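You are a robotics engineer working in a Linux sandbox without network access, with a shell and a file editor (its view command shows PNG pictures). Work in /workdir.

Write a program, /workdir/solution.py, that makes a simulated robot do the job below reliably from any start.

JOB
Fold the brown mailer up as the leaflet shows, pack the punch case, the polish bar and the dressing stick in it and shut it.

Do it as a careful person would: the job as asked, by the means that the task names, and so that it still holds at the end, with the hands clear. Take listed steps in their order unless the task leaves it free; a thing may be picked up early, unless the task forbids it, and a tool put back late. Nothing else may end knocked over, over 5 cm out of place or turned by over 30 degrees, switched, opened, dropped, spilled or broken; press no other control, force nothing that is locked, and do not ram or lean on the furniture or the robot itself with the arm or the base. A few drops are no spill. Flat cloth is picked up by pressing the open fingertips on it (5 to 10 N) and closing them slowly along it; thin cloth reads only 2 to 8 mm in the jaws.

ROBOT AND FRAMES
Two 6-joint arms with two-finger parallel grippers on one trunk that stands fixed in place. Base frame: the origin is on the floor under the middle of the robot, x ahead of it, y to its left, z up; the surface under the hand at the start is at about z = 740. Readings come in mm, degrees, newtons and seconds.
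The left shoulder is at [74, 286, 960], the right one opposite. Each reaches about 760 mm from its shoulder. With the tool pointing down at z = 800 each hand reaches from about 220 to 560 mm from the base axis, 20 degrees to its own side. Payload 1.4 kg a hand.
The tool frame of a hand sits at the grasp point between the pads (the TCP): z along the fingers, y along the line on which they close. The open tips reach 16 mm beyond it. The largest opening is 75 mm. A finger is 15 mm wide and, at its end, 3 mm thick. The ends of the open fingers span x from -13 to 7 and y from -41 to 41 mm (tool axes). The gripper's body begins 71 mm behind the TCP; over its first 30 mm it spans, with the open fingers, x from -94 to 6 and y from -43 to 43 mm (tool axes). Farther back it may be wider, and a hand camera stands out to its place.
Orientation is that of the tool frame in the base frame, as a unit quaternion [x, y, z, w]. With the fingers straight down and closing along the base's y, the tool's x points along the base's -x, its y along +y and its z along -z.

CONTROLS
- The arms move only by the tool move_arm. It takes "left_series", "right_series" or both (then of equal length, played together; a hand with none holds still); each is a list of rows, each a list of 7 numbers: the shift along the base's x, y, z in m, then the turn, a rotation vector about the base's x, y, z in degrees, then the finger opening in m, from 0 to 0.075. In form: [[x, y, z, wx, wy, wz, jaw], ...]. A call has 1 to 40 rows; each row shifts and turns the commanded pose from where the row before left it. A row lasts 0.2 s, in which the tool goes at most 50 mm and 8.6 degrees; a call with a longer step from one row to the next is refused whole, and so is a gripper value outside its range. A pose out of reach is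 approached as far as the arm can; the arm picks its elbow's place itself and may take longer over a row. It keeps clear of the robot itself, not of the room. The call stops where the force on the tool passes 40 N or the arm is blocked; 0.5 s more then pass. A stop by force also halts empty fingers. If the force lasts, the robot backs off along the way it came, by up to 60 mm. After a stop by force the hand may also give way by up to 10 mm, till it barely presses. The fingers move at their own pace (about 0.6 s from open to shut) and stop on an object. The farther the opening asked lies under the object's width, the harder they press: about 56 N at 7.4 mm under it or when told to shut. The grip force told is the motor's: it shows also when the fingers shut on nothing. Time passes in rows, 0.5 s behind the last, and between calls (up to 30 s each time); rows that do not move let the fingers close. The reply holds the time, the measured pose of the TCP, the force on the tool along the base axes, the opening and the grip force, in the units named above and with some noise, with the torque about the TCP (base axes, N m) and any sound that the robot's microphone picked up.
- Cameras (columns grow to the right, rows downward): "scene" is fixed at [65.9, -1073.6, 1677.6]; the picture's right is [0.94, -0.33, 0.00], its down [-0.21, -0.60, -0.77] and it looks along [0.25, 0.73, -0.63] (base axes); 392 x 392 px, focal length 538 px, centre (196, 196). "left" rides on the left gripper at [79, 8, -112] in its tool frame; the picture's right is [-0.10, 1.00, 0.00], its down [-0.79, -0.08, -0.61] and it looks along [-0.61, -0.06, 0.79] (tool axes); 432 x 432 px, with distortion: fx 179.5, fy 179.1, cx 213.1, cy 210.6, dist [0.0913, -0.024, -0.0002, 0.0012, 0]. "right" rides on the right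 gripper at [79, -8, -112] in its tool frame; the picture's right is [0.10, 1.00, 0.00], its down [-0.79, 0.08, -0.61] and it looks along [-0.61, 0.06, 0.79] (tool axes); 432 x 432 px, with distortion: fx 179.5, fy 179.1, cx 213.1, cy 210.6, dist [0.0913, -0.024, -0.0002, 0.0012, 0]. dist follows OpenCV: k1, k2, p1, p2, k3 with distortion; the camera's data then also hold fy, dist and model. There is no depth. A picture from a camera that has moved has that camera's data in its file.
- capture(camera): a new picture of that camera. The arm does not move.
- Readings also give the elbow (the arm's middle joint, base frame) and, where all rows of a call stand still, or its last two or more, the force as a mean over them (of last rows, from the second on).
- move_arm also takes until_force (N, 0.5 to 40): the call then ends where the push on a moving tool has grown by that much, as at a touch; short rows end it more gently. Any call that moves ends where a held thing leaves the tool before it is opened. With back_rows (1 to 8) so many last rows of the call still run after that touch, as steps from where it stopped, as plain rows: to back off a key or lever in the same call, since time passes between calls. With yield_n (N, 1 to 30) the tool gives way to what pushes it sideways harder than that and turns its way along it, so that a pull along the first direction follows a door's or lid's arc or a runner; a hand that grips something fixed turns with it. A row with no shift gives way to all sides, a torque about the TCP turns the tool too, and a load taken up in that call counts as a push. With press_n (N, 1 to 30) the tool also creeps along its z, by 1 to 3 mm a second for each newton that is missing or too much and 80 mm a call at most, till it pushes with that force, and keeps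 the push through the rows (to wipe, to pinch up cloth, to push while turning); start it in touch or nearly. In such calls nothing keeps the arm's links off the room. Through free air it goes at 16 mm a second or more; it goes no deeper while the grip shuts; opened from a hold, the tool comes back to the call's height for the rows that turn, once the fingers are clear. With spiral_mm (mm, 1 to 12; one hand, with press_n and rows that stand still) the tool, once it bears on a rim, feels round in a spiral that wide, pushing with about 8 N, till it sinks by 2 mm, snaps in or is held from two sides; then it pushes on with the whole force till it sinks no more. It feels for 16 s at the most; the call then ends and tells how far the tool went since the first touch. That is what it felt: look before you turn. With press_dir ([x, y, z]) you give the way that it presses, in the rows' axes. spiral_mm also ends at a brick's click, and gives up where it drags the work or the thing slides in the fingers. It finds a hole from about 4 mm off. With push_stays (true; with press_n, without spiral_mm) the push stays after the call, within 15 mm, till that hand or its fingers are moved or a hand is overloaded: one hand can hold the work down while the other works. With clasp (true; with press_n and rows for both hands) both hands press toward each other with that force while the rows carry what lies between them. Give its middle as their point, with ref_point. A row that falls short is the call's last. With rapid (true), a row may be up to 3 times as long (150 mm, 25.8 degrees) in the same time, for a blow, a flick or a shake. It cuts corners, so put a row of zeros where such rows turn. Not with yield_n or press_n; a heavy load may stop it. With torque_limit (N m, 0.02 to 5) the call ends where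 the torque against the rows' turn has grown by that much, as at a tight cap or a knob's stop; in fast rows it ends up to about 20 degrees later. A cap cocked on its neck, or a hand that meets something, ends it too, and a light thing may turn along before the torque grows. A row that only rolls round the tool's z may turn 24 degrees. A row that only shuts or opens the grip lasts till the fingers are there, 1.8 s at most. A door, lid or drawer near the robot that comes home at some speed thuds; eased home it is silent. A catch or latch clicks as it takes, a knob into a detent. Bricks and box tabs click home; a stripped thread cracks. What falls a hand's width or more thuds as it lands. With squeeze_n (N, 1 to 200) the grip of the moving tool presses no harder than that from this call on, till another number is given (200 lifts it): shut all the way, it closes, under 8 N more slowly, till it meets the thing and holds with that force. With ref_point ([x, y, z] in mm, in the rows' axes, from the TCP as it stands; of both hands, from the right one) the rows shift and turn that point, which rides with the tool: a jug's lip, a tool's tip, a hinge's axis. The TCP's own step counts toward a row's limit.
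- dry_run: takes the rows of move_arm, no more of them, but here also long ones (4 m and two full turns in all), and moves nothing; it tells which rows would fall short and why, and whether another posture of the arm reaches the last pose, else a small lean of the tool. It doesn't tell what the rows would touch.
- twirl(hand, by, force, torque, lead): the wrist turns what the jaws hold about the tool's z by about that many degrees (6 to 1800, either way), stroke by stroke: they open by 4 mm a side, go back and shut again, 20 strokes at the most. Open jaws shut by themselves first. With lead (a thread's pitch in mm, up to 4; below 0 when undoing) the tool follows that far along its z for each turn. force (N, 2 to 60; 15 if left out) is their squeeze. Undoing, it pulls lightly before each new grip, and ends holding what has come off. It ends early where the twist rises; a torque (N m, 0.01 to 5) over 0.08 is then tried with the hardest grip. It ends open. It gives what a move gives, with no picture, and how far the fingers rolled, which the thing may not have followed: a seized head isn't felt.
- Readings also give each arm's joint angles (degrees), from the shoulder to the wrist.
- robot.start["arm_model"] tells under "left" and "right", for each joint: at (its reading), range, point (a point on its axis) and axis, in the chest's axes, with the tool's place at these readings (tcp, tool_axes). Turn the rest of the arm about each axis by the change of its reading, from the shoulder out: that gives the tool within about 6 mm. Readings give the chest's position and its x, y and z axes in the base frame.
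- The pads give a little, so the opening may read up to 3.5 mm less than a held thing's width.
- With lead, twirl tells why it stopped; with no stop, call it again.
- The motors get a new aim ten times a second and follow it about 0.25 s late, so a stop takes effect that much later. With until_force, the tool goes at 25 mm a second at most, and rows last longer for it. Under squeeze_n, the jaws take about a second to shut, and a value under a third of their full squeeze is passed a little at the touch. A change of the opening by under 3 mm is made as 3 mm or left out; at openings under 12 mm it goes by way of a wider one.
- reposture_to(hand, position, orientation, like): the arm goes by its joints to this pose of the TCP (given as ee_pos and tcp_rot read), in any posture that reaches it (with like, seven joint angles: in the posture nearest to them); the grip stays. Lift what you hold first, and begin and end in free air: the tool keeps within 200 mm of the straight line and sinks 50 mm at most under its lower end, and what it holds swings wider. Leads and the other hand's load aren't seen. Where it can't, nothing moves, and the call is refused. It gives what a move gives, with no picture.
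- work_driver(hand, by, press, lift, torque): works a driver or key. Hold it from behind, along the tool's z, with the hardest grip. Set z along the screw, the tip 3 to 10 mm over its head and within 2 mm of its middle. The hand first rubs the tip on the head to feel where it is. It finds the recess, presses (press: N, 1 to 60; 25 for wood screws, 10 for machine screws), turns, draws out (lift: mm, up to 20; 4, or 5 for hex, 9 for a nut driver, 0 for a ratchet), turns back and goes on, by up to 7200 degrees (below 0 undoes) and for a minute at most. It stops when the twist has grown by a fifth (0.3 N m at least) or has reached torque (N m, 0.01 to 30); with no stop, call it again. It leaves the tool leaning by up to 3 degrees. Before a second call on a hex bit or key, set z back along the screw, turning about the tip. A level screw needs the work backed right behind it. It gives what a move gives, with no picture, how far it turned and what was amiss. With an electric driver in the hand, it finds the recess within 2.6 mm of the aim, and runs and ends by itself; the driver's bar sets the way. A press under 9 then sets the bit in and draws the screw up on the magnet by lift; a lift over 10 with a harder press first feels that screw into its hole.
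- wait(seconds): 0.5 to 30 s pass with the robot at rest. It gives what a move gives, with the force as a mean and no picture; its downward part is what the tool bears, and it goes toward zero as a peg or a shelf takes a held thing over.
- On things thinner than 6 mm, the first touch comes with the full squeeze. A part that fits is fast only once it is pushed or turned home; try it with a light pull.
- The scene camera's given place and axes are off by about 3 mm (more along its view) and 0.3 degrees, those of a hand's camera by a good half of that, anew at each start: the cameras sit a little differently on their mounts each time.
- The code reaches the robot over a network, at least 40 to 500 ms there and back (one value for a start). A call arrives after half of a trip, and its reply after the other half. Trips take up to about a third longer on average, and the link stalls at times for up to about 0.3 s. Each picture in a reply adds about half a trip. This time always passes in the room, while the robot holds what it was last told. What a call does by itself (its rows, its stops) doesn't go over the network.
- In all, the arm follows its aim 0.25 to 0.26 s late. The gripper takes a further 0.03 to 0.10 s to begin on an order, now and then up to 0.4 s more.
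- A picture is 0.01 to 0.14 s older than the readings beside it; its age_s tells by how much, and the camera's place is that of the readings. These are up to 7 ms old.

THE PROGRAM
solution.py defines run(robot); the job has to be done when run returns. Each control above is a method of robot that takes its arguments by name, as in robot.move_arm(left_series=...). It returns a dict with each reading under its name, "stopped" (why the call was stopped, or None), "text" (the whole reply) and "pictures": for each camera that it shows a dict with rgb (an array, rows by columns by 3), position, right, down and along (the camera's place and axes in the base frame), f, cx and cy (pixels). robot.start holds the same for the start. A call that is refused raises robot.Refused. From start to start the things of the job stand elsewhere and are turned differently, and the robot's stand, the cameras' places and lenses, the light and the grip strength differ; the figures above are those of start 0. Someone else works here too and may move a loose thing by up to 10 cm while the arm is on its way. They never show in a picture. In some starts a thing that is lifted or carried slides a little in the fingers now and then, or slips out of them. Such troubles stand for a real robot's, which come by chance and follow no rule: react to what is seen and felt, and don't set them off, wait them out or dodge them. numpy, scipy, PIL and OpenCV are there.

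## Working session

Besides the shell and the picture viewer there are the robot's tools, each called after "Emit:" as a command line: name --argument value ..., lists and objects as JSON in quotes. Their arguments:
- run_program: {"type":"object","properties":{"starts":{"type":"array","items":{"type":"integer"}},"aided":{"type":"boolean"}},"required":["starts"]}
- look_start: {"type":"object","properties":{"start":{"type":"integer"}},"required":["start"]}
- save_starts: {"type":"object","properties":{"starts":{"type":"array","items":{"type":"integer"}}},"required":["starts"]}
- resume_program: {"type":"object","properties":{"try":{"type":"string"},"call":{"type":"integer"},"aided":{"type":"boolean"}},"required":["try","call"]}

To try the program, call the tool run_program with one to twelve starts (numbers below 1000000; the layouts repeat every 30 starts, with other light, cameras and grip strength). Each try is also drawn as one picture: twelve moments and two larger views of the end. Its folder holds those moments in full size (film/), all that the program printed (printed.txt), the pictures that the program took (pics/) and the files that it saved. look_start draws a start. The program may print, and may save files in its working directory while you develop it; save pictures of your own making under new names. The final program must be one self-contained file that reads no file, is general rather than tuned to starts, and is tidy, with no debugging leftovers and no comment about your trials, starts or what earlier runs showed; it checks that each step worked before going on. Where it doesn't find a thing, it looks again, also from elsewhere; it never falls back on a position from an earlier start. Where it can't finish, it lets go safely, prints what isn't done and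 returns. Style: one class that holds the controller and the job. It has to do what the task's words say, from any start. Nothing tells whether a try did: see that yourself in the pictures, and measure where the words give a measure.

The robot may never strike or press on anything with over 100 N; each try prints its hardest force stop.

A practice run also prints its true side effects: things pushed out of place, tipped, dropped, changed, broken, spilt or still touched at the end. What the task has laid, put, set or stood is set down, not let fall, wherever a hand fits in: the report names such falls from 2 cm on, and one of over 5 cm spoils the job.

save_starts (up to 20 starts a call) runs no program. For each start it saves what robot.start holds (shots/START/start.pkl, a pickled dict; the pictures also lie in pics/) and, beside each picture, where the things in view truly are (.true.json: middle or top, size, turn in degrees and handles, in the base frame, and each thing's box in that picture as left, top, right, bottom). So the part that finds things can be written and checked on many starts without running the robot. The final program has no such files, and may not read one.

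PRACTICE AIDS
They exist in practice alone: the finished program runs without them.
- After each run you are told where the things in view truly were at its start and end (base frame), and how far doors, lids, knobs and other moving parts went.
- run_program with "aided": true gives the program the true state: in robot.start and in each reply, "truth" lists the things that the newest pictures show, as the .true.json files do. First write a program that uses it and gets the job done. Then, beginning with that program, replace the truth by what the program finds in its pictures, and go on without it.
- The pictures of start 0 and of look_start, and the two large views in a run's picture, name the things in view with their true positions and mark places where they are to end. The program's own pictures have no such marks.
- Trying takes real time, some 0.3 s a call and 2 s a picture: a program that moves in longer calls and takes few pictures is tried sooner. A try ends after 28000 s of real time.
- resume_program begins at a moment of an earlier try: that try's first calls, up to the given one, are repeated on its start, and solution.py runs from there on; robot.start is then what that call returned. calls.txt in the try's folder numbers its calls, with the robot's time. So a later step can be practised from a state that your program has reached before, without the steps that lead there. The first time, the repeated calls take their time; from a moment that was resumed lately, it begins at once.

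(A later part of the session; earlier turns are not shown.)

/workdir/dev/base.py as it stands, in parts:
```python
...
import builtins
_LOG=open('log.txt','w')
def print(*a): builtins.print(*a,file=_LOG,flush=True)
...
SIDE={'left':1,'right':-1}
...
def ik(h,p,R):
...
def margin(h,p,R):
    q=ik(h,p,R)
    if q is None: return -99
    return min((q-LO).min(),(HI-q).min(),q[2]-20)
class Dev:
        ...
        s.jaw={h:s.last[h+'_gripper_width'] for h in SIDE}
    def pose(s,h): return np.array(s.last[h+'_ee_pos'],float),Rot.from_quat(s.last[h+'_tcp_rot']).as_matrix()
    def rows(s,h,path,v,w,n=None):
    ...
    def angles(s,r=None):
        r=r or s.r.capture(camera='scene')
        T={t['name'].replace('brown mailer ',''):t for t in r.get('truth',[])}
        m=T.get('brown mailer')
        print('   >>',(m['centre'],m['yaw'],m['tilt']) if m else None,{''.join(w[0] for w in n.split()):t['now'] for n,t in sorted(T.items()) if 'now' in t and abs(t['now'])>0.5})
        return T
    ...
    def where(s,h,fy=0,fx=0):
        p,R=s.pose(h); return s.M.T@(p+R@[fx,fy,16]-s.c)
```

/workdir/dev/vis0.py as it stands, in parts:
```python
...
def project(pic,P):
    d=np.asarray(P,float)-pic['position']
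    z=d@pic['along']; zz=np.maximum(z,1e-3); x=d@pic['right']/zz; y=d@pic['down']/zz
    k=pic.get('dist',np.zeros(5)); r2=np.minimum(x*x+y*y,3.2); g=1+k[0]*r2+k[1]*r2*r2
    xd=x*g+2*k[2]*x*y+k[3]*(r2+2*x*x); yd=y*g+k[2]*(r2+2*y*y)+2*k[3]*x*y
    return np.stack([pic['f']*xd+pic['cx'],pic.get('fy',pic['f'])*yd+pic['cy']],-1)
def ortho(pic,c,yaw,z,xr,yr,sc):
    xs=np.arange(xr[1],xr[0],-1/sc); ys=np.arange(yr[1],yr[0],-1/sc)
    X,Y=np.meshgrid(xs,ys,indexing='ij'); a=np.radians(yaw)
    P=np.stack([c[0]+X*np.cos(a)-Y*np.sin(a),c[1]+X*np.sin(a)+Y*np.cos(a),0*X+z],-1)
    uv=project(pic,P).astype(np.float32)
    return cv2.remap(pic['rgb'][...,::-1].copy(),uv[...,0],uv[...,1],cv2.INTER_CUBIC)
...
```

View /workdir/start0/pics/000_scene.png

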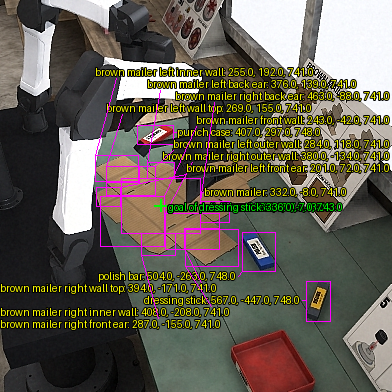

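```bash
cd /workdir && cat dev/e4.py && cat dev/e3.py && ls v && python3 mont.py 013_start27 '*' s=0.5 k=8 r=0,66 && ls runs/013_start27 runs/013_start27/pics | head -30
```

```text
def run(robot):
    d=Dev(robot); import pickle; log=[]; d.frame()
    rng=np.random.default_rng(1)
    for h in ('right','left'):
        s=SIDE[h]; o='left' if h=='right' else 'right'
        d.go(**{o:([280,-s*380,950],DOWN,75)},quiet=True)
        n=0
        while n<26:
            R=rx(-s*rng.uniform(-10,45))@ry(rng.uniform(-35,10))@rz(-s*rng.uniform(-40,110))@DOWN
            tip=np.array([rng.uniform(290,500),s*rng.uniform(-60,220),rng.uniform(780,870)])
            p=tip-16*R[:,2]
            if margin(h,p,R)<6: continue
            cam=p+R@[79,0,-112]; a=R@[-0.3,0,0.95]; hit=cam+a*(740-cam[2])/a[2]; m=d.M.T@(hit-d.c)
            if not(-90<m[0]<150 and abs(m[1])<150) or cam[0]<230 or (p-166*R[:,2]-44*R[:,0])[0]<270: continue
            d.go(**{h:(p,R,75)},hold=2,w=8.5,v=45,quiet=True); st=d.last
            log.append((h,st,d.snap(h)['pictures'][h])); n+=1
    pickle.dump((robot.start,log),open('log.pkl','wb'))
def run(robot):
    d=Dev(robot); import pickle; log=[]
    L=([340,130,900],rz(-8)@rx(-75)@DOWN,75); print(ik('left',*L[:2]))
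    d.go(left=([330,250,950],DOWN),right=([330,-200,950],DOWN))
    d.go(left=L)
    for roll,j in ((0,75),(90,75),(90,0),(0,0),(-80,0),(-80,75)):
        R=rz(roll)@DOWN
        d.go(right=(np.array([330,-130,830])+44*R[:,0],R,j),hold=4,w=8)
        log.append((roll,j,d.last,d.snap('left'),d.snap('right')))
    pickle.dump(log,open('log.pkl','wb'))
a.png
all0.png
all1.png
b.png
s0_left.png
s0_right.png
s0_scene.png
runs/013_start27 (864, 1728, 3)
runs/013_start27:
calls.txt
film
film.png
log.pkl
log.txt
pics
printed.txt
solution.py

runs/013_start27/pics:
000_left.json
000_left.png
000_right.json
000_right.png
000_scene.json
000_scene.png
003_right.json
003_right.png
006_right.json
006_right.png
009_right.json
009_right.png
011_right.json
011_right.png
014_right.json
014_right.png
016_right.json
016_right.png
019_right.json
```

View /workdir/v/a.png

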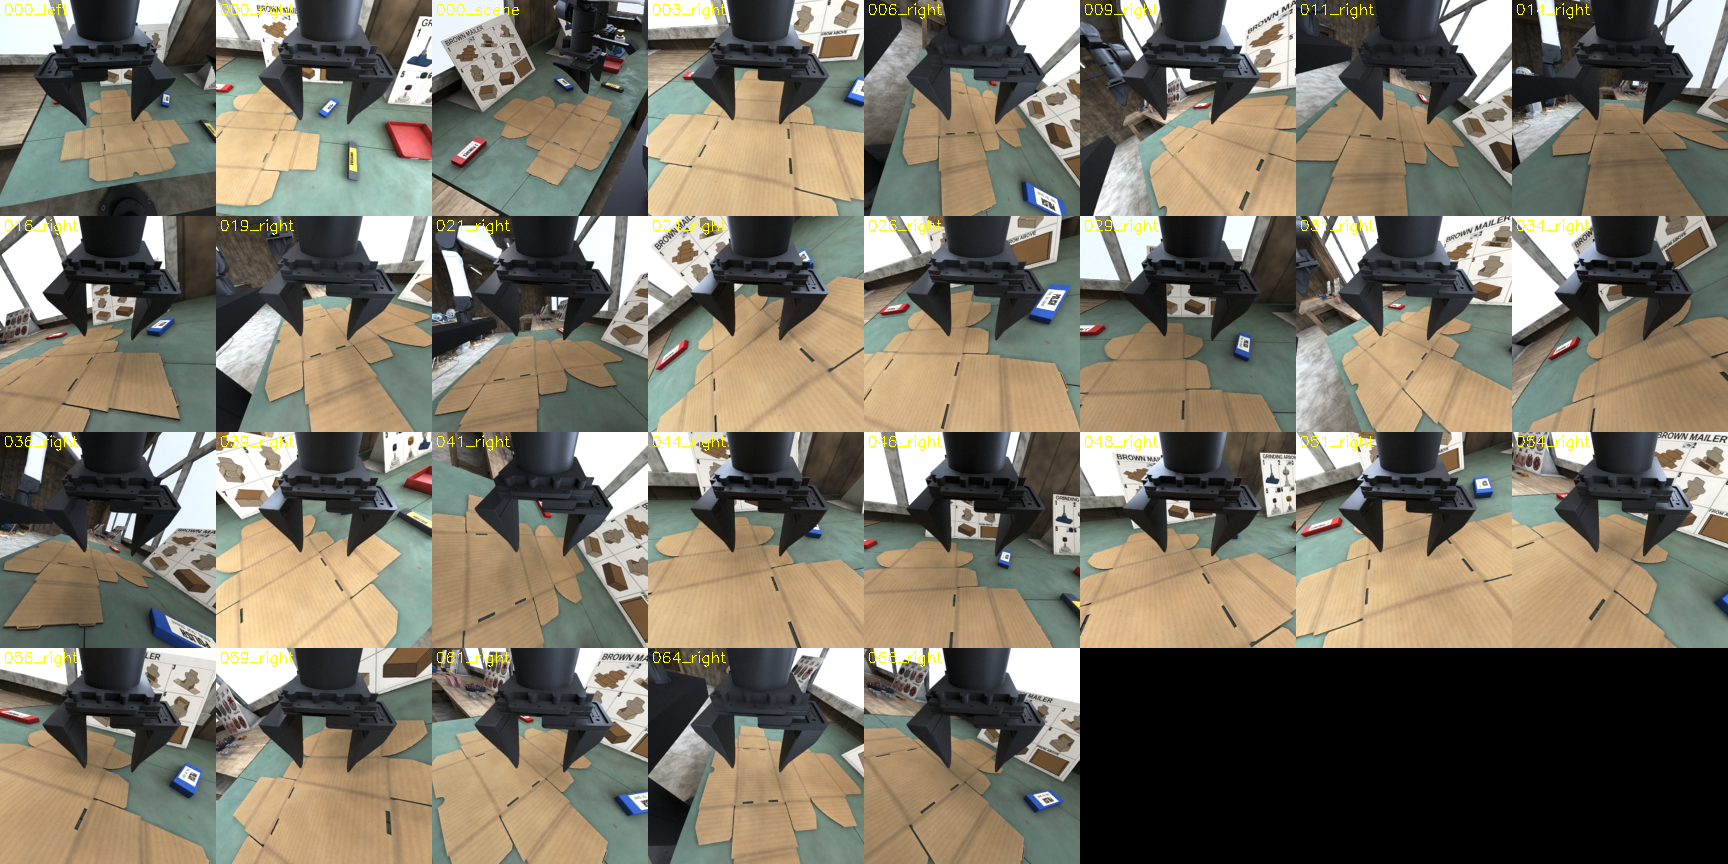

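```bash
cd /workdir && cat > dev/cal0.py <<'EOF'
import sys,pickle,numpy as np,cv2
sys.path.insert(0,'dev')
from vis0 import *
from scipy.optimize import least_squares
np.set_printoptions(precision=2,suppress=True,linewidth=200)
def rz(a): return Rot.from_euler('z',a,degrees=True).as_matrix()
HALF=[[(-131.5,14),(-131.5,92)],[(-130,100),(-128,125),(-112,150),(-66,150)],[(-59,153),(-59,169)],[(-55,181),(-55,246)],[(-12,249),(12,249)],[(55,246),(55,181)],[(59,169),(59,153)],
 [(66,150),(112,150),(128,125),(130,105)],[(192,152),(220,152)],[(250,83),(285,83)],[(313,55),(313,0)]]
def samples(half,step=5):
    P=[];N=[];I=[]
    for s in (1,-1):
        k=0
        for line in half:
            for a,b in zip(line,line[1:]):
                a=np.array(a,float);b=np.array(b,float);L=np.linalg.norm(b-a);t=(b-a)/L
                for u in np.linspace(1.5,L-1.5,max(2,int(L/step))):
                    p=a+t*u; P.append([p[0],s*p[1],0]); N.append([-t[1],s*t[0],0]); I.append(k)
                k+=1
    return np.array(P),np.array(N),np.array(I)
def chroma(rgb):
    f=rgb.astype(np.float32); return (f[...,0]-f[...,1])/(f.sum(2)+20)
def moved(pic,x):
    R=Rot.from_rotvec(x[3:],degrees=True).as_matrix(); q=dict(pic)
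    q['position']=np.array(pic['position'])+x[:3]
    for k in('right','down','along'): q[k]=R@np.array(pic[k])
    return q
def samp(im,uv): 
    return cv2.remap(im,uv[...,0].astype(np.float32),uv[...,1].astype(np.float32),cv2.INTER_LINEAR,borderValue=np.nan,borderMode=cv2.BORDER_CONSTANT)
def measure(pic,P,N,rng,masks):
    P=P.copy(); away=((P-pic['position'])*N).sum(1)>0; P[:,2]+=np.where(away,3,0)
    T=np.cross(N,[0,0,1]); uv=project(pic,P); t=project(pic,P+T)-uv; n=project(pic,P+N)-uv
    m=np.stack([t[:,1],-t[:,0]],1); m/=np.linalg.norm(m,axis=1)[:,None]+1e-9; m*=np.sign((m*n).sum(1))[:,None]
    s=np.arange(-rng-4,rng+4.01,0.5); pts=uv[:,None]+s[None,:,None]*m[:,None]
    card,green,rg=[samp(x,pts) for x in masks]
    k=8; ker=np.ones(6)/6
    cs=np.cumsum(np.nan_to_num(card),1); gs=np.cumsum(np.nan_to_num(green),1)
    idx=np.arange(k,len(s)-k)
    sc=(cs[:,idx-2]-cs[:,idx-8])/6*(gs[:,idx+8]-gs[:,idx+2])/6-0.003*np.abs(s[idx])
    j=idx[sc.argmax(1)]; ok=(sc.max(1)>0.55)&((P-pic['position'])@pic['along']>0.45*np.linalg.norm(P-pic['position'],axis=1))
    off=np.zeros(len(P))
    for i in np.where(ok)[0]:
        w=rg[i,j[i]-8:j[i]+9]; a,b=w[:3].mean(),w[-3:].mean()
        fr=np.clip((w-b)/(a-b+1e-9),-.2,1.2); off[i]=s[j[i]-8]-0.25+0.5*fr.sum()
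    ok&=np.isfinite(off)
    return P[ok],(uv+off[:,None]*m)[ok],m[ok],ok,(n*m).sum(1)[ok]
def masks_of(rgb):
    f=cv2.GaussianBlur(rgb.astype(np.float32),(0,0),0.6); S=f.sum(2)+20
    a=(f[...,0]-f[...,1])/S; b=(f[...,1]-f[...,2])/S
    card=((a>0.025)&(b>0.03)&(a<0.17)).astype(np.float32); green=((a<-0.02)&(b>-0.03)&(S>110)).astype(np.float32)
    return card,green,rgb[...,0].astype(np.float32)-rgb[...,1]*0.5-rgb[...,2]*0.5
def fit(pic,c,yaw,half,x=None):
    P,N,I=samples(half); M=rz(yaw); P=P@M.T+[c[0],c[1],740]; N=N@M.T
    ms=masks_of(pic['rgb']); x=np.zeros(6) if x is None else x
    for rng in (25,15,8,4,3):
        Q,uv,m,ok,sc=measure(moved(pic,x),P,N,rng,ms)
        def f(x): return np.r_[((project(moved(pic,x),Q)-uv)*m).sum(1),x[:3]/30,x[3:]/10]
        r=least_squares(f,x,loss='cauchy',f_scale=max(0.6,rng/6)); x=r.x
    res=r.fun[:-6]
    return x,res,I[ok],sc,np.sqrt(np.diag(np.linalg.inv(r.jac.T@r.jac)))
SETS={27:('runs/013_start27/log.pkl',(372,45),1),24:('runs/013_start24/log.pkl',(322,2),4)}
if __name__=='__main__':
    out={}
    for k,(f,c,yaw) in SETS.items():
        st,log=pickle.load(open(f,'rb')); out[k]=[]
        for h,rep,pic in log:
            x,res,I,sc,sd=fit(pic,c,yaw,HALF); out[k].append((x,res,I,sc,sd))
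            if k==27: print(k,h,x,len(res),round(np.median(abs(res)),2),sd[:3])
    pickle.dump(out,open('v/cal.pkl','wb'))
EOF
python3 dev/cal0.py
```

```text
27 right [ 0.06 -2.59 -2.07 -2.11 -0.28 -0.13] 93 0.33 [0.62 1.27 0.57]
27 right [ 0.59 -4.17  0.93 -1.6  -0.48 -0.44] 164 0.2 [0.83 0.79 0.9 ]
27 right [ 0.75 -6.33 -1.56 -1.81  0.43 -0.16] 118 0.16 [1.44 2.09 1.34]
27 right [-0.19 -5.84 -0.69 -1.35  0.26 -0.72] 165 0.16 [0.61 0.42 0.73]
27 right [ 0.27 -5.7  -0.11 -1.64  0.53 -0.34] 187 0.16 [0.47 0.42 0.54]
27 right [-2.82 -1.82 -3.41 -1.3   0.4  -0.75] 121 0.22 [0.59 0.68 1.03]
27 right [ 1.37 -5.7   1.06 -1.89  0.13 -0.38] 165 0.11 [0.54 0.33 0.62]
27 right [-1.74 -4.57 -1.56 -1.49  0.83 -0.36] 192 0.16 [0.85 0.37 0.71]
27 right [ 0.31 -3.54 -4.24 -1.67  0.35 -0.28] 70 0.17 [1.5  4.09 1.48]
27 right [-1.76 -0.05 -0.05 -1.86  0.52 -0.01] 98 0.25 [0.74 0.91 1.01]
27 right [-1.85 -2.31 -1.87 -1.63  0.25 -0.32] 78 0.21 [1.17 2.11 1.57]
27 right [-0.12 -4.98 -0.97 -1.91  0.16 -0.48] 146 0.19 [0.97 0.58 0.85]
27 right [-0.6  -1.94 -4.44 -1.76  0.46 -0.55] 78 0.12 [1.26 3.88 1.34]
27 right [-1.1  -2.81 -2.95 -0.99  1.08 -0.51] 208 0.25 [0.67 0.57 0.77]
27 right [-1.22 -0.72 -2.96 -2.02  0.15 -0.27] 94 0.24 [0.93 1.26 0.78]
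27 right [-1.   -4.58 -0.49 -1.42 -0.76 -0.37] 101 0.21 [1.56 3.04 1.46]
27 right [-3.1  -0.18 -2.19 -2.01 -0.01 -0.  ] 66 0.21 [0.84 2.44 1.18]
27 right [-1.37 -3.24 -2.4  -1.52 -0.06 -0.37] 78 0.15 [1.33 2.72 1.59]
27 right [-1.66 -3.9  -4.01 -1.63 -0.34 -0.02] 72 0.31 [0.86 2.26 1.31]
27 right [-0.57  0.74 -5.03 -2.47 -0.39 -0.59] 68 0.31 [0.99 2.17 1.33]
27 right [-4.    0.62  2.35 -2.23  0.12 -0.42] 80 0.19 [0.65 2.12 2.43]
27 right [-2.33 -1.34 -0.79 -1.64  0.18  0.03] 75 0.22 [1.03 2.34 3.52]
27 right [-3.79  0.14 -0.43 -2.45 -0.03 -0.16] 75 0.31 [1.08 1.5  0.83]
27 right [-0.22 -3.53  0.44 -1.81 -0.11 -0.39] 122 0.28 [0.78 0.55 0.64]
27 right [ 0.09 -4.69  0.01 -1.69 -0.72 -0.42] 159 0.17 [0.81 0.74 0.85]
27 right [-0.64 -4.09 -1.91 -1.4  -0.24  0.1 ] 96 0.22 [0.64 1.18 1.41]
27 left [-3.75  4.18 -1.9  -0.59 -1.35 -1.31] 86 0.21 [0.83 2.64 1.21]
27 left [-2.36 -0.06  0.35 -0.08 -0.92 -0.82] 72 0.22 [0.88 3.24 1.53]
27 left [-2.64 -1.4   0.01 -0.04 -0.86 -0.83] 82 0.22 [0.84 3.65 1.6 ]
27 left [-1.59 -1.18 -0.86 -0.15 -0.66 -1.31] 122 0.25 [0.98 1.86 0.9 ]
27 left [-1.95  4.49 -3.7  -0.39 -2.   -0.94] 137 0.21 [0.89 0.96 2.14]
27 left [-2.96 -0.11 -0.8  -0.24 -0.94 -1.21] 67 0.24 [0.86 3.83 1.  ]
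27 left [-2.03 -0.87  0.63  0.48 -1.25 -1.06] 73 0.19 [0.96 2.67 1.31]
27 left [-2.24  4.4  -2.77  0.16 -2.24 -1.16] 161 0.18 [0.69 0.57 1.35]
27 left [-0.14 -0.64  0.61 -0.31 -1.46 -1.09] 118 0.12 [1.25 2.05 2.02]
27 left [-1.32  2.63 -0.71 -0.09 -1.74 -1.45] 83 0.17 [1.15 1.62 0.9 ]
27 left [ 1.68  1.63 -1.15 -0.68 -1.6  -1.34] 146 0.23 [0.65 0.36 0.67]
27 left [-2.85  5.   -0.45 -0.54 -1.15 -1.44] 77 0.33 [0.85 1.56 1.08]
27 left [-1.59  3.62 -0.99 -0.03 -1.9  -1.16] 109 0.17 [0.62 0.51 2.73]
27 left [-4.65  4.47 -1.96 -0.61 -2.05 -1.12] 126 0.21 [0.64 1.21 1.06]
27 left [ 1.58 -1.47  1.87 -0.33 -1.79 -1.05] 127 0.18 [0.97 1.58 0.89]
27 left [ 0.24 -2.78  1.29 -0.82 -2.12 -0.74] 103 0.15 [3.91 2.09 3.62]
27 left [-2.57 -0.11  0.74  0.07 -0.59 -1.  ] 106 0.17 [0.72 4.72 0.92]
27 left [-5.18 -1.02 -0.16  0.15 -0.87 -1.15] 76 0.08 [0.63 3.49 0.52]
27 left [-0.16 -0.38  0.8  -0.45 -1.19 -1.45] 156 0.2 [0.62 0.45 0.66]
27 left [-1.32  2.51 -2.46 -0.39 -2.16 -1.14] 98 0.24 [3.62 3.16 1.66]
27 left [-0.78  1.61 -0.29 -0.63 -0.95 -1.18] 90 0.24 [1.03 1.37 0.73]
27 left [-2.2   1.51  0.73 -0.04 -1.41 -1.31] 87 0.2 [1.44 2.45 3.4 ]
27 left [-0.03  0.21 -1.17 -0.57 -2.34 -0.79] 154 0.13 [0.58 0.25 0.54]
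27 left [-3.27 -1.01 -2.43 -0.15 -1.34 -0.78] 60 0.23 [1.62 7.1  1.51]
27 left [-3.    0.15  1.83  0.15 -1.5  -1.04] 98 0.16 [1.03 1.29 1.1 ]
27 left [-0.61  3.43 -2.99 -0.61 -1.8  -1.38] 121 0.26 [0.81 0.45 0.67]
```

```bash
cd /workdir && cat > dev/cal1.py <<'EOF'
from cal0 import *
def rx(a): return Rot.from_euler('x',a,degrees=True).as_matrix()
def ry(a): return Rot.from_euler('y',a,degrees=True).as_matrix()
DOWN=np.diag([-1.,1.,-1.]); SIDE={'left':1,'right':-1}
def chain(h,q):
    s=SIDE[h]; A=rz(-s*q[0]); o=np.array([60,300*s,960.]); sh=o+A@[20,0,0]; y=A[:,1]
    el=sh+A@ry(q[1])@[0,0,264]; w1=el+A@ry(q[1]+q[2]-13.76)@[0,0,252.24]
    phi=q[1]+q[2]+q[3]-180; B=A@ry(phi); W=w1+B@[0,0,-74]; C=B@rx(s*(q[4]-90)); R=C@rz(s*q[5])@DOWN
    tcp=W+44*R[:,0]+166.3*R[:,2]
    return np.array([o,sh,el,w1,W,W]),np.array([[0,0,-s],y,y,y,s*B[:,0],s*C[:,2]]),tcp,R
def grav(pts,ax,tcp,R):
    com=[(1,1.5,(pts[1]+pts[2])/2),(2,1.0,(pts[2]+pts[3])/2),(3,0.47,(pts[3]+pts[4])/2),(4,0.4,pts[4]+20*R[:,2]),(5,0.7,pts[4]+70*R[:,2]),(5,0.08,tcp+R@[79,0,-120])]
    return np.array([sum(ax[j]@np.cross(c-pts[j],[0,0,-9.81*m]) for k,m,c in com if k>=j) for j in range(6)])/1000
def load(k):
    f,c,yaw=SETS[k]; st,log=pickle.load(open(f,'rb')); X=pickle.load(open('v/cal.pkl','rb'))[k]; D=[]
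    prev={h:np.delete(st[h+'_joint angles'],2) for h in SIDE}
    for (h,rep,pic),x in zip(log,X):
        P,N,I=samples(HALF,8); M=rz(yaw); P=P@M.T+[c[0],c[1],740]; N=N@M.T
        Q,uv,m,ok,sc=measure(moved(pic,x[0]),P,N,2,masks_of(pic['rgb']))
        q=np.delete(rep[h+'_joint angles'],2); pts,ax,tcp,R=chain(h,q)
        D.append(dict(h=h,q=q,pts=pts,ax=ax,R=R,tcp=tcp,tau=grav(pts,ax,tcp,R),dq=np.sign(q-prev[h]),pic=pic,Q=Q,N=N[ok],I=I[ok],uv=uv,m=m,c=np.array([*c,740]),e=tcp-rep[h+'_ee_pos'],F=np.array(rep[h+'_force']),Mo=np.array(rep[h+'_moment'])))
        prev[h]=q
    return D
def linearise(d):
    pic=d['pic']; f=lambda x:((project(moved(pic,x),d['Q'])-d['uv'])*d['m']).sum(1)
    return f
if __name__=='__main__':
    Ds={k:load(k) for k in SETS}
    print(np.abs([d['e'] for d in Ds[27]]).max(0)); print(np.array([d['tau'] for d in Ds[27]])[::6])
    pickle.dump(Ds,open('v/cal1.pkl','wb'))
EOF
cat > dev/cal2.py <<'EOF'
from cal1 import *
Ds=pickle.load(open('v/cal1.pkl','rb')); Xs=pickle.load(open('v/cal.pkl','rb'))
# linear model: residual = r0 + Jc (x - x0) + outline + blank pose
def build(terms,pri):
    cols={}; rows=[]
    def col(n,sd): 
        if n not in cols: cols[n]=(len(cols),sd)
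        return cols[n][0]
    for k,D in Ds.items():
        for n,(d,X) in enumerate(zip(D,Xs[k])):
            f=linearise(d); x0=X[0]; r0=f(x0); Jc=np.stack([(f(x0+0.01*e)-r0)/0.01 for e in np.eye(6)],1)
            pic=moved(d['pic'],x0); g=lambda dP:((project(pic,d['Q']+0.01*dP)-project(pic,d['Q']))*d['m']).sum(1)/0.01
            E={}; h=d['h']; cam=np.array(d['pic']['position'])
            for j in range(6):
                tw=Jc@np.r_[np.cross(d['ax'][j],cam-d['pts'][j])*np.pi/180,d['ax'][j]]
                for t,(fn,sd,shared) in terms.items():
                    E[col((t,j) if shared else (t,k,h,j),sd)]=tw*fn(d,j)
                if pri: E[col(('n',k,n,j),pri)]=tw
            for i in range(3):
                E[col(('camp',k,h,i),2)]=Jc[:,:3]@d['R'][:,i]; E[col(('camr',k,h,i),0.2)]=Jc[:,3:]@d['R'][:,i]
                E[col(('basep',k,h,i),PB)]=Jc[:,i]
                e=np.eye(3)[i]; E[col(('baser',k,h,i),PR)]=Jc@np.r_[np.cross(e,cam-d['pts'][0])*np.pi/180,e]
            for i in range(2): E[col(('blank',k,i),0.4)]=g(np.eye(3)[i])
            E[col(('blank',k,2),0.3)]=g(np.cross([0,0,np.pi/180],d['Q']-d['c']))
            gn=g(d['N'])
            for i in set(d['I']): E[col(('out',i),3)]=gn*(d['I']==i)
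            E[col(('px',),1)]=np.ones(len(r0))
            w=1/(0.35*np.sqrt(1+(r0/0.5)**2))*0.5
            rows.append((E,r0-Jc@x0,w,r0))
    H=np.diag([1/sd**2 for _,sd in cols.values()]); b=np.zeros(len(cols))
    for E,r,w,_ in rows:
        ix=list(E); A=np.stack(list(E.values()),1)*w[:,None]; H[np.ix_(ix,ix)]+=A.T@A; b[ix]-=A.T@(r*w)
    x=np.linalg.solve(H,b); sd=np.sqrt(np.diag(np.linalg.inv(H)))
    chi=sum((((r+np.stack(list(E.values()),1)@x[list(E)])*w)**2).sum() for E,r,w,_ in rows); pr=sum((x[i]/s)**2 for i,s in cols.values())
    ev=chi+pr+np.linalg.slogdet(H)[1]+sum(2*np.log(s) for _,s in cols.values())
    print('chi',round(chi),'free',round(sum(((r0*w)**2).sum() for _,_,w,r0 in rows)),'evid',round(ev))
    return {n:(x[i],sd[i]) for n,(i,_) in cols.items()}
def show(S,skip=('n',)):
    G={}
    for n,v in S.items():
        if n[0] not in skip: G.setdefault(n[:-1],[]).append((n[-1],v))
    for n,v in sorted(G.items(),key=lambda t:str(t[0])): v.sort(); print(n,np.array([a for _,(a,b) in v]),'+-',np.array([b for _,(a,b) in v]))
PB=0.01;PR=0.001
T={'off':(lambda d,j:1,1.0,False),'sag':(lambda d,j:d['tau'][j],0.3,False),'lash':(lambda d,j:np.tanh(d['tau'][j]/0.1),0.3,False),'dir':(lambda d,j:d['dq'][j],0.3,False),
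   'gain':(lambda d,j:(d['q'][j]-[0,40,90,40,90,0][j])/57.3,0.5,False)}
if __name__=='__main__':
    for names in (['off'],['off','sag'],['off','lash'],['off','dir'],['off','gain'],list(T)):
        for pri in (0,0.1):
            print(names,pri,end=' '); S=build({n:T[n] for n in names},pri)
    show(S)
EOF
cd /workdir && PYTHONPATH=dev python3 dev/cal1.py && PYTHONPATH=dev python3 dev/cal2.py
```

```text
Traceback (most recent call last):
  File "/workdir/dev/cal1.py", line 1, in <module>
    from cal0 import *
  File "/workdir/dev/cal0.py", line 1, in <module>
    import sys,pickle,numpy as np,cv2
ModuleNotFoundError: No module named 'cv2'
```

```bash
cd /workdir && echo $PYTHONPATH; python3 dev/cal1.py && python3 dev/cal2.py
```

```text
[0.59 0.5  0.6 ]
[[ 0.   12.07  5.26  0.06  0.12 -0.01]
 [ 0.    9.3   4.89  0.19  0.15 -0.02]
 [ 0.   12.17  5.57  0.74  0.21 -0.05]
 [ 0.   10.83  5.23  0.33 -0.07 -0.01]
 [ 0.    9.81  5.24  0.18 -0.08  0.01]
 [ 0.   12.14  5.24 -0.07  0.26 -0.04]
 [ 0.    9.52  4.7   0.03  0.1  -0.02]
 [ 0.    9.92  5.41  0.34 -0.19  0.02]
 [ 0.   10.17  4.85 -0.01  0.33 -0.03]]
['off'] 0 chi 4718 free 726 evid 5838
['off'] 0.1 chi 722 free 726 evid 2518
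['off', 'sag'] 0 chi 3841 free 726 evid 4892
['off', 'sag'] 0.1 chi 726 free 726 evid 2503
['off', 'lash'] 0 chi 4282 free 726 evid 5432
['off', 'lash'] 0.1 chi 717 free 726 evid 2501
['off', 'dir'] 0 chi 3243 free 726 evid 4438
['off', 'dir'] 0.1 chi 705 free 726 evid 2489
['off', 'gain'] 0 chi 3754 free 726 evid 4734
['off', 'gain'] 0.1 chi 716 free 726 evid 2481
['off', 'sag', 'lash', 'dir', 'gain'] 0 chi 1910 free 726 evid 3101
['off', 'sag', 'lash', 'dir', 'gain'] 0.1 chi 688 free 726 evid 2486
('basep', 24, 'left') [0. 0. 0.] +- [0.01 0.01 0.01]
('basep', 24, 'right') [ 0. -0.  0.] +- [0.01 0.01 0.01]
('basep', 27, 'left') [-0.  0. -0.] +- [0.01 0.01 0.01]
('basep', 27, 'right') [-0.  0. -0.] +- [0.01 0.01 0.01]
('baser', 24, 'left') [-0. -0. -0.] +- [0. 0. 0.]
('baser', 24, 'right') [-0. -0. -0.] +- [0. 0. 0.]
('baser', 27, 'left') [ 0. -0. -0.] +- [0. 0. 0.]
('baser', 27, 'right') [-0. -0.  0.] +- [0. 0. 0.]
('blank', 24) [-2.09  0.55 -0.4 ] +- [0.37 0.36 0.09]
('blank', 27) [ 1.53 -0.8  -0.49] +- [0.36 0.36 0.07]
('camp', 24, 'left') [-1.2  -0.26  0.88] +- [0.32 0.49 0.58]
('camp', 24, 'right') [ 0.36  0.36 -3.99] +- [0.47 0.62 0.77]
('camp', 27, 'left') [ 0.33  0.37 -1.02] +- [0.38 0.51 0.65]
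('camp', 27, 'right') [ 1.59 -0.65 -2.78] +- [0.36 0.47 0.6 ]
('camr', 24, 'left') [ 0.01 -0.18 -0.12] +- [0.07 0.07 0.19]
('camr', 24, 'right') [-0.18  0.1  -0.1 ] +- [0.09 0.09 0.19]
('camr', 27, 'left') [ 0.06 -0.09  0.05] +- [0.07 0.08 0.19]
('camr', 27, 'right') [ 0.19 -0.08  0.03] +- [0.06 0.07 0.19]
('dir', 24, 'left') [-0.11 -0.02  0.04  0.06 -0.05 -0.08] +- [0.03 0.03 0.04 0.05 0.05 0.04]
('dir', 24, 'right') [-0.13  0.01  0.09  0.12  0.    0.03] +- [0.03 0.05 0.06 0.05 0.05 0.06]
('dir', 27, 'left') [-0.1  -0.04 -0.04 -0.09 -0.02 -0.  ] +- [0.03 0.03 0.04 0.04 0.04 0.04]
('dir', 27, 'right') [-0.11 -0.05 -0.02  0.01 -0.02 -0.04] +- [0.03 0.03 0.04 0.04 0.04 0.04]
('gain', 24, 'left') [-0.43  0.01  0.11  0.18 -0.04 -0.11] +- [0.17 0.34 0.17 0.22 0.26 0.08]
('gain', 24, 'right') [-0.27 -0.25 -0.19 -0.2   0.36 -0.05] +- [0.21 0.36 0.25 0.28 0.28 0.09]
('gain', 27, 'left') [ 0.74  0.12 -0.36 -0.23  0.19  0.02] +- [0.16 0.35 0.18 0.23 0.25 0.08]
('gain', 27, 'right') [-0.23 -0.11  0.09  0.17  0.04  0.03] +- [0.19 0.33 0.17 0.23 0.27 0.07]
('lash', 24, 'left') [ 0.    0.06 -0.07  0.13  0.05 -0.43] +- [0.3  0.29 0.29 0.07 0.09 0.16]
('lash', 24, 'right') [ 0.    0.13 -0.13  0.24  0.16 -0.29] +- [0.3  0.29 0.29 0.09 0.11 0.17]
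('lash', 27, 'left') [ 0.   -0.1   0.09  0.01  0.13  0.59] +- [0.3  0.29 0.29 0.07 0.09 0.16]
('lash', 27, 'right') [ 0.    0.01  0.    0.12  0.13 -0.  ] +- [0.3  0.29 0.29 0.21 0.1  0.14]
('off', 24, 'left') [ 0.4   0.62 -0.81  2.08  2.15  2.99] +- [0.12 0.55 0.54 0.16 0.08 0.21]
('off', 24, 'right') [-1.29  1.44 -1.41  2.44 -2.21 -2.2 ] +- [0.15 0.62 0.58 0.2  0.1  0.22]
('off', 27, 'left') [ 0.11 -1.15  1.   -1.51 -0.02 -1.3 ] +- [0.1  0.55 0.6  0.16 0.08 0.2 ]
('off', 27, 'right') [0.26 0.13 0.04 0.42 1.52 0.45] +- [0.13 0.56 0.61 0.25 0.07 0.21]
('out',) [ 3.8   3.18  3.2   0.1   4.49  3.59  0.74 -2.72 -1.74  0.08 -2.   -3.35 -0.7  -0.04 -2.85] +- [0.51 0.53 0.48 0.23 0.5  0.49 0.36 0.49 0.49 0.24 0.49 0.53 0.26 0.2  0.76]
('sag', 24, 'left') [ 0.   -0.    0.03  0.24 -0.03 -0.04] +- [0.3  0.05 0.1  0.22 0.29 0.3 ]
('sag', 24, 'right') [ 0.   -0.02  0.13  0.02 -0.04 -0.03] +- [0.3  0.06 0.1  0.23 0.29 0.3 ]
('sag', 27, 'left') [ 0.    0.03  0.07  0.11 -0.02  0.06] +- [0.3  0.05 0.11 0.22 0.29 0.3 ]
('sag', 27, 'right') [ 0.    0.03  0.04  0.07 -0.02  0.  ] +- [0.3  0.05 0.11 0.23 0.29 0.3 ]
() [-0.22] +- [0.07]
```

```bash
cd /workdir
cat > dev/cal3.py <<'EOF'
from cal2 import *
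import cal2
for PB_,PR_ in ((0.01,0.001),(3,0.001),(0.01,0.3),(3,0.3)):
    cal2.PB,cal2.PR=PB_,PR_
    print(PB_,PR_,end=' '); S=build({n:T[n] for n in ['off','dir','lash']},0.07)
show(S,('n','dir','lash'))
EOF
python3 dev/cal3.py
cat > dev/cal4.py <<'EOF'
from cal0 import *
X=pickle.load(open('v/cal.pkl','rb'))
xr=(-145,325);yr=(-5,265);sc=3.5
acc=0;W=0
for k,(f,c,yaw) in SETS.items():
    st,log=pickle.load(open(f,'rb'))
    for (h,rep,pic),x in zip(log,X[k]):
        if x[4][:3].max()>1.6: continue
        p=moved(pic,x[0]); p['rgb']=p['rgb'].copy(); 
        mk=np.full(p['rgb'].shape,255,np.uint8); mk[195:]=0; mk[:3]=0; mk[:,:3]=0; mk[:,-3:]=0
        for s in (1,-1):
            y2=yr if s==1 else (-yr[1],-yr[0])
            im=ortho(p,c,yaw,743,xr,y2,sc).astype(np.float32); w=ortho(dict(p,rgb=mk),c,yaw,743,xr,y2,sc)[...,0]>250
            xs=np.arange(xr[1],xr[0],-1/sc); ys=np.arange(y2[1],y2[0],-1/sc); Xx,Y=np.meshgrid(xs,ys,indexing='ij')
            cm=rz(-yaw)@(p['position']-np.array([*c,740])); d2=(Xx-cm[0])**2+(Y-cm[1])**2+cm[2]**2
            w=w*(cm[2]/d2*200)**6
            if s==-1: im=im[:,::-1]; w=w[:,::-1]
            acc=acc+im*w[...,None]; W=W+w
im=np.clip(acc/(W[...,None]+1e-12),0,255).astype(np.uint8)
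for x in range(-140,325,10):
    v=int((xr[1]-x)*sc); im[v,::(1 if x%50==0 else 5)]=(0,0,255) if x%50==0 else (255,0,0)
    if x%50==0: cv2.putText(im,str(x),(2,v-2),0,0.5,(255,255,255),1)
for y in range(0,265,10):
    u=int((yr[1]-y)*sc); im[::(1 if y%50==0 else 5),u]=(0,0,255) if y%50==0 else (255,0,0)
    if y%50==0: cv2.putText(im,str(y),(u+2,12),0,0.5,(255,255,255),1)
cv2.imwrite('v/a.png',im)
EOF
python3 dev/cal4.py
```

```text
0.01 0.001 chi 757 free 726 evid 2465
3 0.001 chi 669 free 726 evid 2176
0.01 0.3 chi 731 free 726 evid 2401
3 0.3 chi 633 free 726 evid 2120
('basep', 24, 'left') [7.16 0.55 0.54] +- [1.45 1.14 0.85]
('basep', 24, 'right') [10.03 -5.44 -1.37] +- [1.58 1.21 1.16]
('basep', 27, 'left') [-6.51  1.85  1.66] +- [1.35 1.23 0.91]
('basep', 27, 'right') [ 1.46  0.77 -1.01] +- [1.53 1.22 0.89]
('baser', 24, 'left') [-0.17 -0.32 -0.04] +- [0.12 0.14 0.29]
('baser', 24, 'right') [-0.26 -0.44 -0.05] +- [0.15 0.15 0.29]
('baser', 27, 'left') [ 0.16 -0.35 -0.01] +- [0.1  0.14 0.29]
('baser', 27, 'right') [-0.04 -0.65  0.01] +- [0.11 0.14 0.29]
('blank', 24) [-0.31  0.09 -0.34] +- [0.39 0.39 0.21]
('blank', 27) [ 0.09 -0.05 -0.29] +- [0.39 0.39 0.2 ]
('camp', 24, 'left') [-0.91 -0.48  1.58] +- [0.28 0.47 0.58]
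('camp', 24, 'right') [ 0.55  1.01 -2.11] +- [0.44 0.57 0.75]
('camp', 27, 'left') [-0.49  0.65 -1.42] +- [0.31 0.48 0.56]
('camp', 27, 'right') [ 1.97 -0.77 -3.27] +- [0.3  0.45 0.52]
('camr', 24, 'left') [-0.1  -0.14 -0.12] +- [0.06 0.05 0.19]
('camr', 24, 'right') [ 0.01  0.05 -0.07] +- [0.08 0.07 0.19]
('camr', 27, 'left') [ 0.04 -0.04  0.04] +- [0.06 0.06 0.19]
('camr', 27, 'right') [ 0.12 -0.04  0.03] +- [0.05 0.05 0.19]
('off', 24, 'left') [0.42 0.39 0.1  1.94 2.15 3.33] +- [0.35 0.35 0.32 0.11 0.09 0.21]
('off', 24, 'right') [-0.54  0.74 -0.28  2.65 -2.68 -1.34] +- [0.35 0.37 0.36 0.21 0.12 0.22]
('off', 27, 'left') [ 0.12  0.45 -0.06 -1.42 -0.36 -1.41] +- [0.34 0.34 0.32 0.13 0.09 0.2 ]
('off', 27, 'right') [0.16 0.67 0.3  0.52 1.2  0.41] +- [0.34 0.34 0.32 0.2  0.09 0.21]
('out',) [ 2.21  1.66  2.04  0.43  2.81  1.9   1.23 -0.76  0.25  0.48  0.   -1.12 -0.28  0.23  0.13] +- [0.85 0.85 0.74 0.19 0.85 0.84 0.29 0.83 0.84 0.2  0.73 0.84 0.23 0.18 0.94]
() [-0.26] +- [0.07]
```

View /workdir/v/a.png

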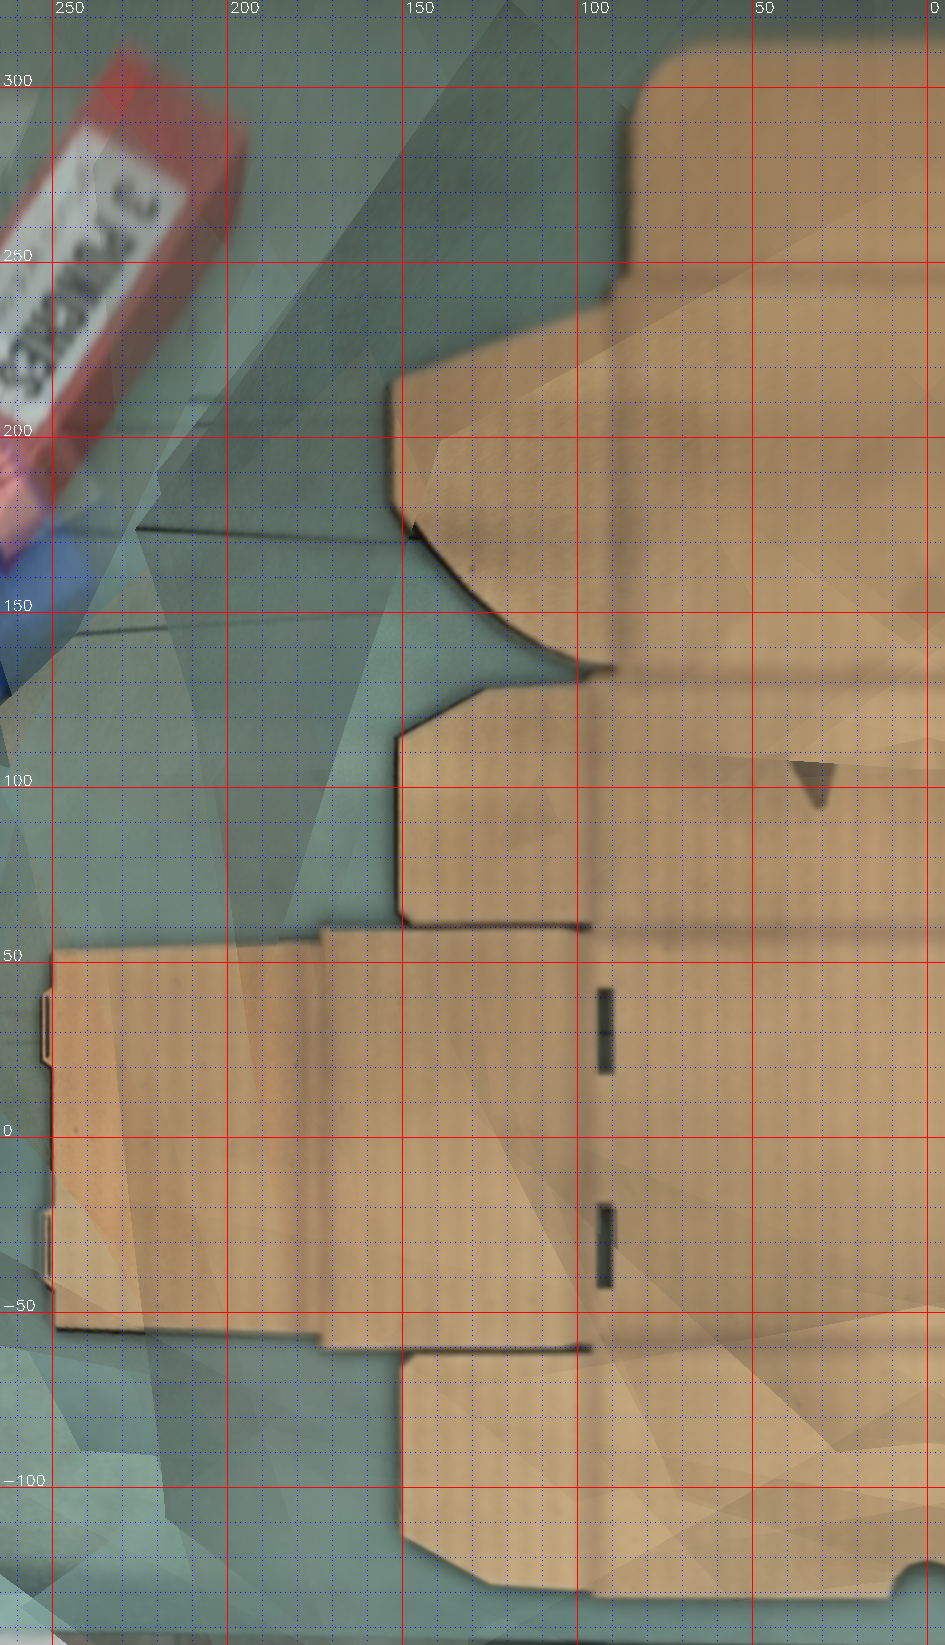

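```bash
cd /workdir
head -c 900 runs/013_start27/calls.txt; cat > dev/lag.py <<'EOF'
import sys,pickle,os; sys.path.insert(0,'dev'); os.chdir('/workdir')
src=open('dev/base.py').read().replace("_LOG=open('log.txt','w')","_LOG=None"); exec(src)
np.set_printoptions(precision=2)
from cal1 import chain,grav,SETS
for k,(f,c,yaw) in SETS.items():
    st,log=pickle.load(open(f,'rb')); rng=np.random.default_rng(1); T={t['name']:t for t in st['truth']}['brown mailer']; C=np.array(T['centre'][:2]+[740.]); M=rz(T['yaw']+90); i=0
    for h in ('right','left'):
        s=SIDE[h]; n=0; E=[];Dq=[];Ta=[]; prev=None
        while n<26:
            R=rx(-s*rng.uniform(-10,45))@ry(rng.uniform(-35,10))@rz(-s*rng.uniform(-40,110))@DOWN
            tip=np.array([rng.uniform(290,500),s*rng.uniform(-60,220),rng.uniform(780,870)]); p=tip-16*R[:,2]
            if margin(h,p,R)<6: continue
            cam=p+R@[79,0,-112]; a=R@[-0.3,0,0.95]; hit=cam+a*(740-cam[2])/a[2]; m=M.T@(hit-C)
            if not(-90<m[0]<150 and abs(m[1])<150) or cam[0]<230 or (p-166*R[:,2]-44*R[:,0])[0]<270: continue
            rep=log[i][1]; i+=1; n+=1; q=ik(h,p,R); qr=ik(h,rep[h+'_ee_pos'],Rot.from_quat(rep[h+'_tcp_rot']).as_matrix())
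            if prev is not None:
                dq=q-ik(h,prev[0]*0.1+p*0.9,Rot.from_rotvec(0.1*Rot.from_matrix(prev[1]@R.T).as_rotvec()).as_matrix()@R)
                E.append(qr-q); Dq.append(dq); Ta.append(grav(*chain(h,q)))
            prev=(p,R)
        E,Dq,Ta=map(np.array,(E,Dq,Ta)); print(k,h)
        for j in range(6):
            A=np.c_[np.ones(len(E)),np.tanh(Dq[:,j]/0.1)]; x=np.linalg.lstsq(A,E[:,j],rcond=None)[0]; print('  ',j,x,'sd',(E[:,j]-A@x).std().round(2),'raw',E[:,j].std().round(2))
EOF
python3 dev/lag.py
```

```text
1 2.3 s move_arm
2 4.8 s move_arm
3 5.2 s capture
4 8.4 s move_arm
5 8.8 s capture
6 11.8 s move_arm
7 12.2 s capture
8 15.0 s move_arm
9 15.3 s capture
10 17.4 s move_arm
11 17.8 s capture
12 20.8 s move_arm
13 21.2 s capture
14 24.2 s move_arm
15 24.6 s capture
16 26.6 s move_arm
17 27.0 s capture
18 31.1 s move_arm
19 31.4 s capture
20 33.9 s move_arm
21 34.2 s capture
22 36.5 s move_arm
23 36.9 s capture
24 39.5 s move_arm
25 39.9 s capture
26 42.5 s move_arm
27 43.1 s capture
28 46.8 s move_arm
29 47.2 s capture
30 51.6 s move_arm
31 51.9 s capture
32 56.0 s move_arm
33 56.4 s capture
34 59.9 s move_arm
35 60.2 s capture
36 62.3 s move_arm
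37 62.7 s capture
38 64.7 s move_arm
39 65.1 s capture
40 67.1 s move_arm
41 67.5 s capture
42 70.1 s move_arm
43 70.5 s capture
44 72.6 s move_arm
45 73.0 s capture
46 75.5 s move_arm
47 75.9 s capture
48 78.3 s move_arm
49 78.7 s capture
50 81.127 right
   0 [-0.02 -0.15] sd 0.15 raw 0.2
   1 [ 0.2 -0.4] sd 0.32 raw 0.5
   2 [-0.37 -0.25] sd 0.56 raw 0.61
   3 [ 0.25 -0.24] sd 0.36 raw 0.42
   4 [-0.08 -0.33] sd 0.17 raw 0.37
   5 [-0.07 -0.34] sd 0.22 raw 0.4
27 left
   0 [-0.12 -0.15] sd 0.26 raw 0.3
   1 [ 0.08 -0.37] sd 0.33 raw 0.46
   2 [ 0.08 -0.3 ] sd 0.48 raw 0.56
   3 [-0.09 -0.29] sd 0.4 raw 0.48
   4 [ 0.04 -0.31] sd 0.17 raw 0.35
   5 [-0.11 -0.28] sd 0.34 raw 0.43
24 right
   0 [ 0.04 -0.13] sd 0.15 raw 0.19
   1 [-0.03 -0.43] sd 0.29 raw 0.51
   2 [ 0.15 -0.46] sd 0.36 raw 0.56
   3 [ 0.03 -0.34] sd 0.33 raw 0.46
   4 [ 0.   -0.24] sd 0.21 raw 0.31
   5 [ 0.11 -0.27] sd 0.17 raw 0.31
24 left
   0 [-0.   -0.11] sd 0.18 raw 0.21
   1 [-0.12 -0.28] sd 0.3 raw 0.38
   2 [ 0.09 -0.22] sd 0.27 raw 0.34
   3 [ 0.07 -0.23] sd 0.25 raw 0.33
   4 [-0.03 -0.34] sd 0.16 raw 0.36
   5 [-0.01 -0.36] sd 0.21 raw 0.4
```

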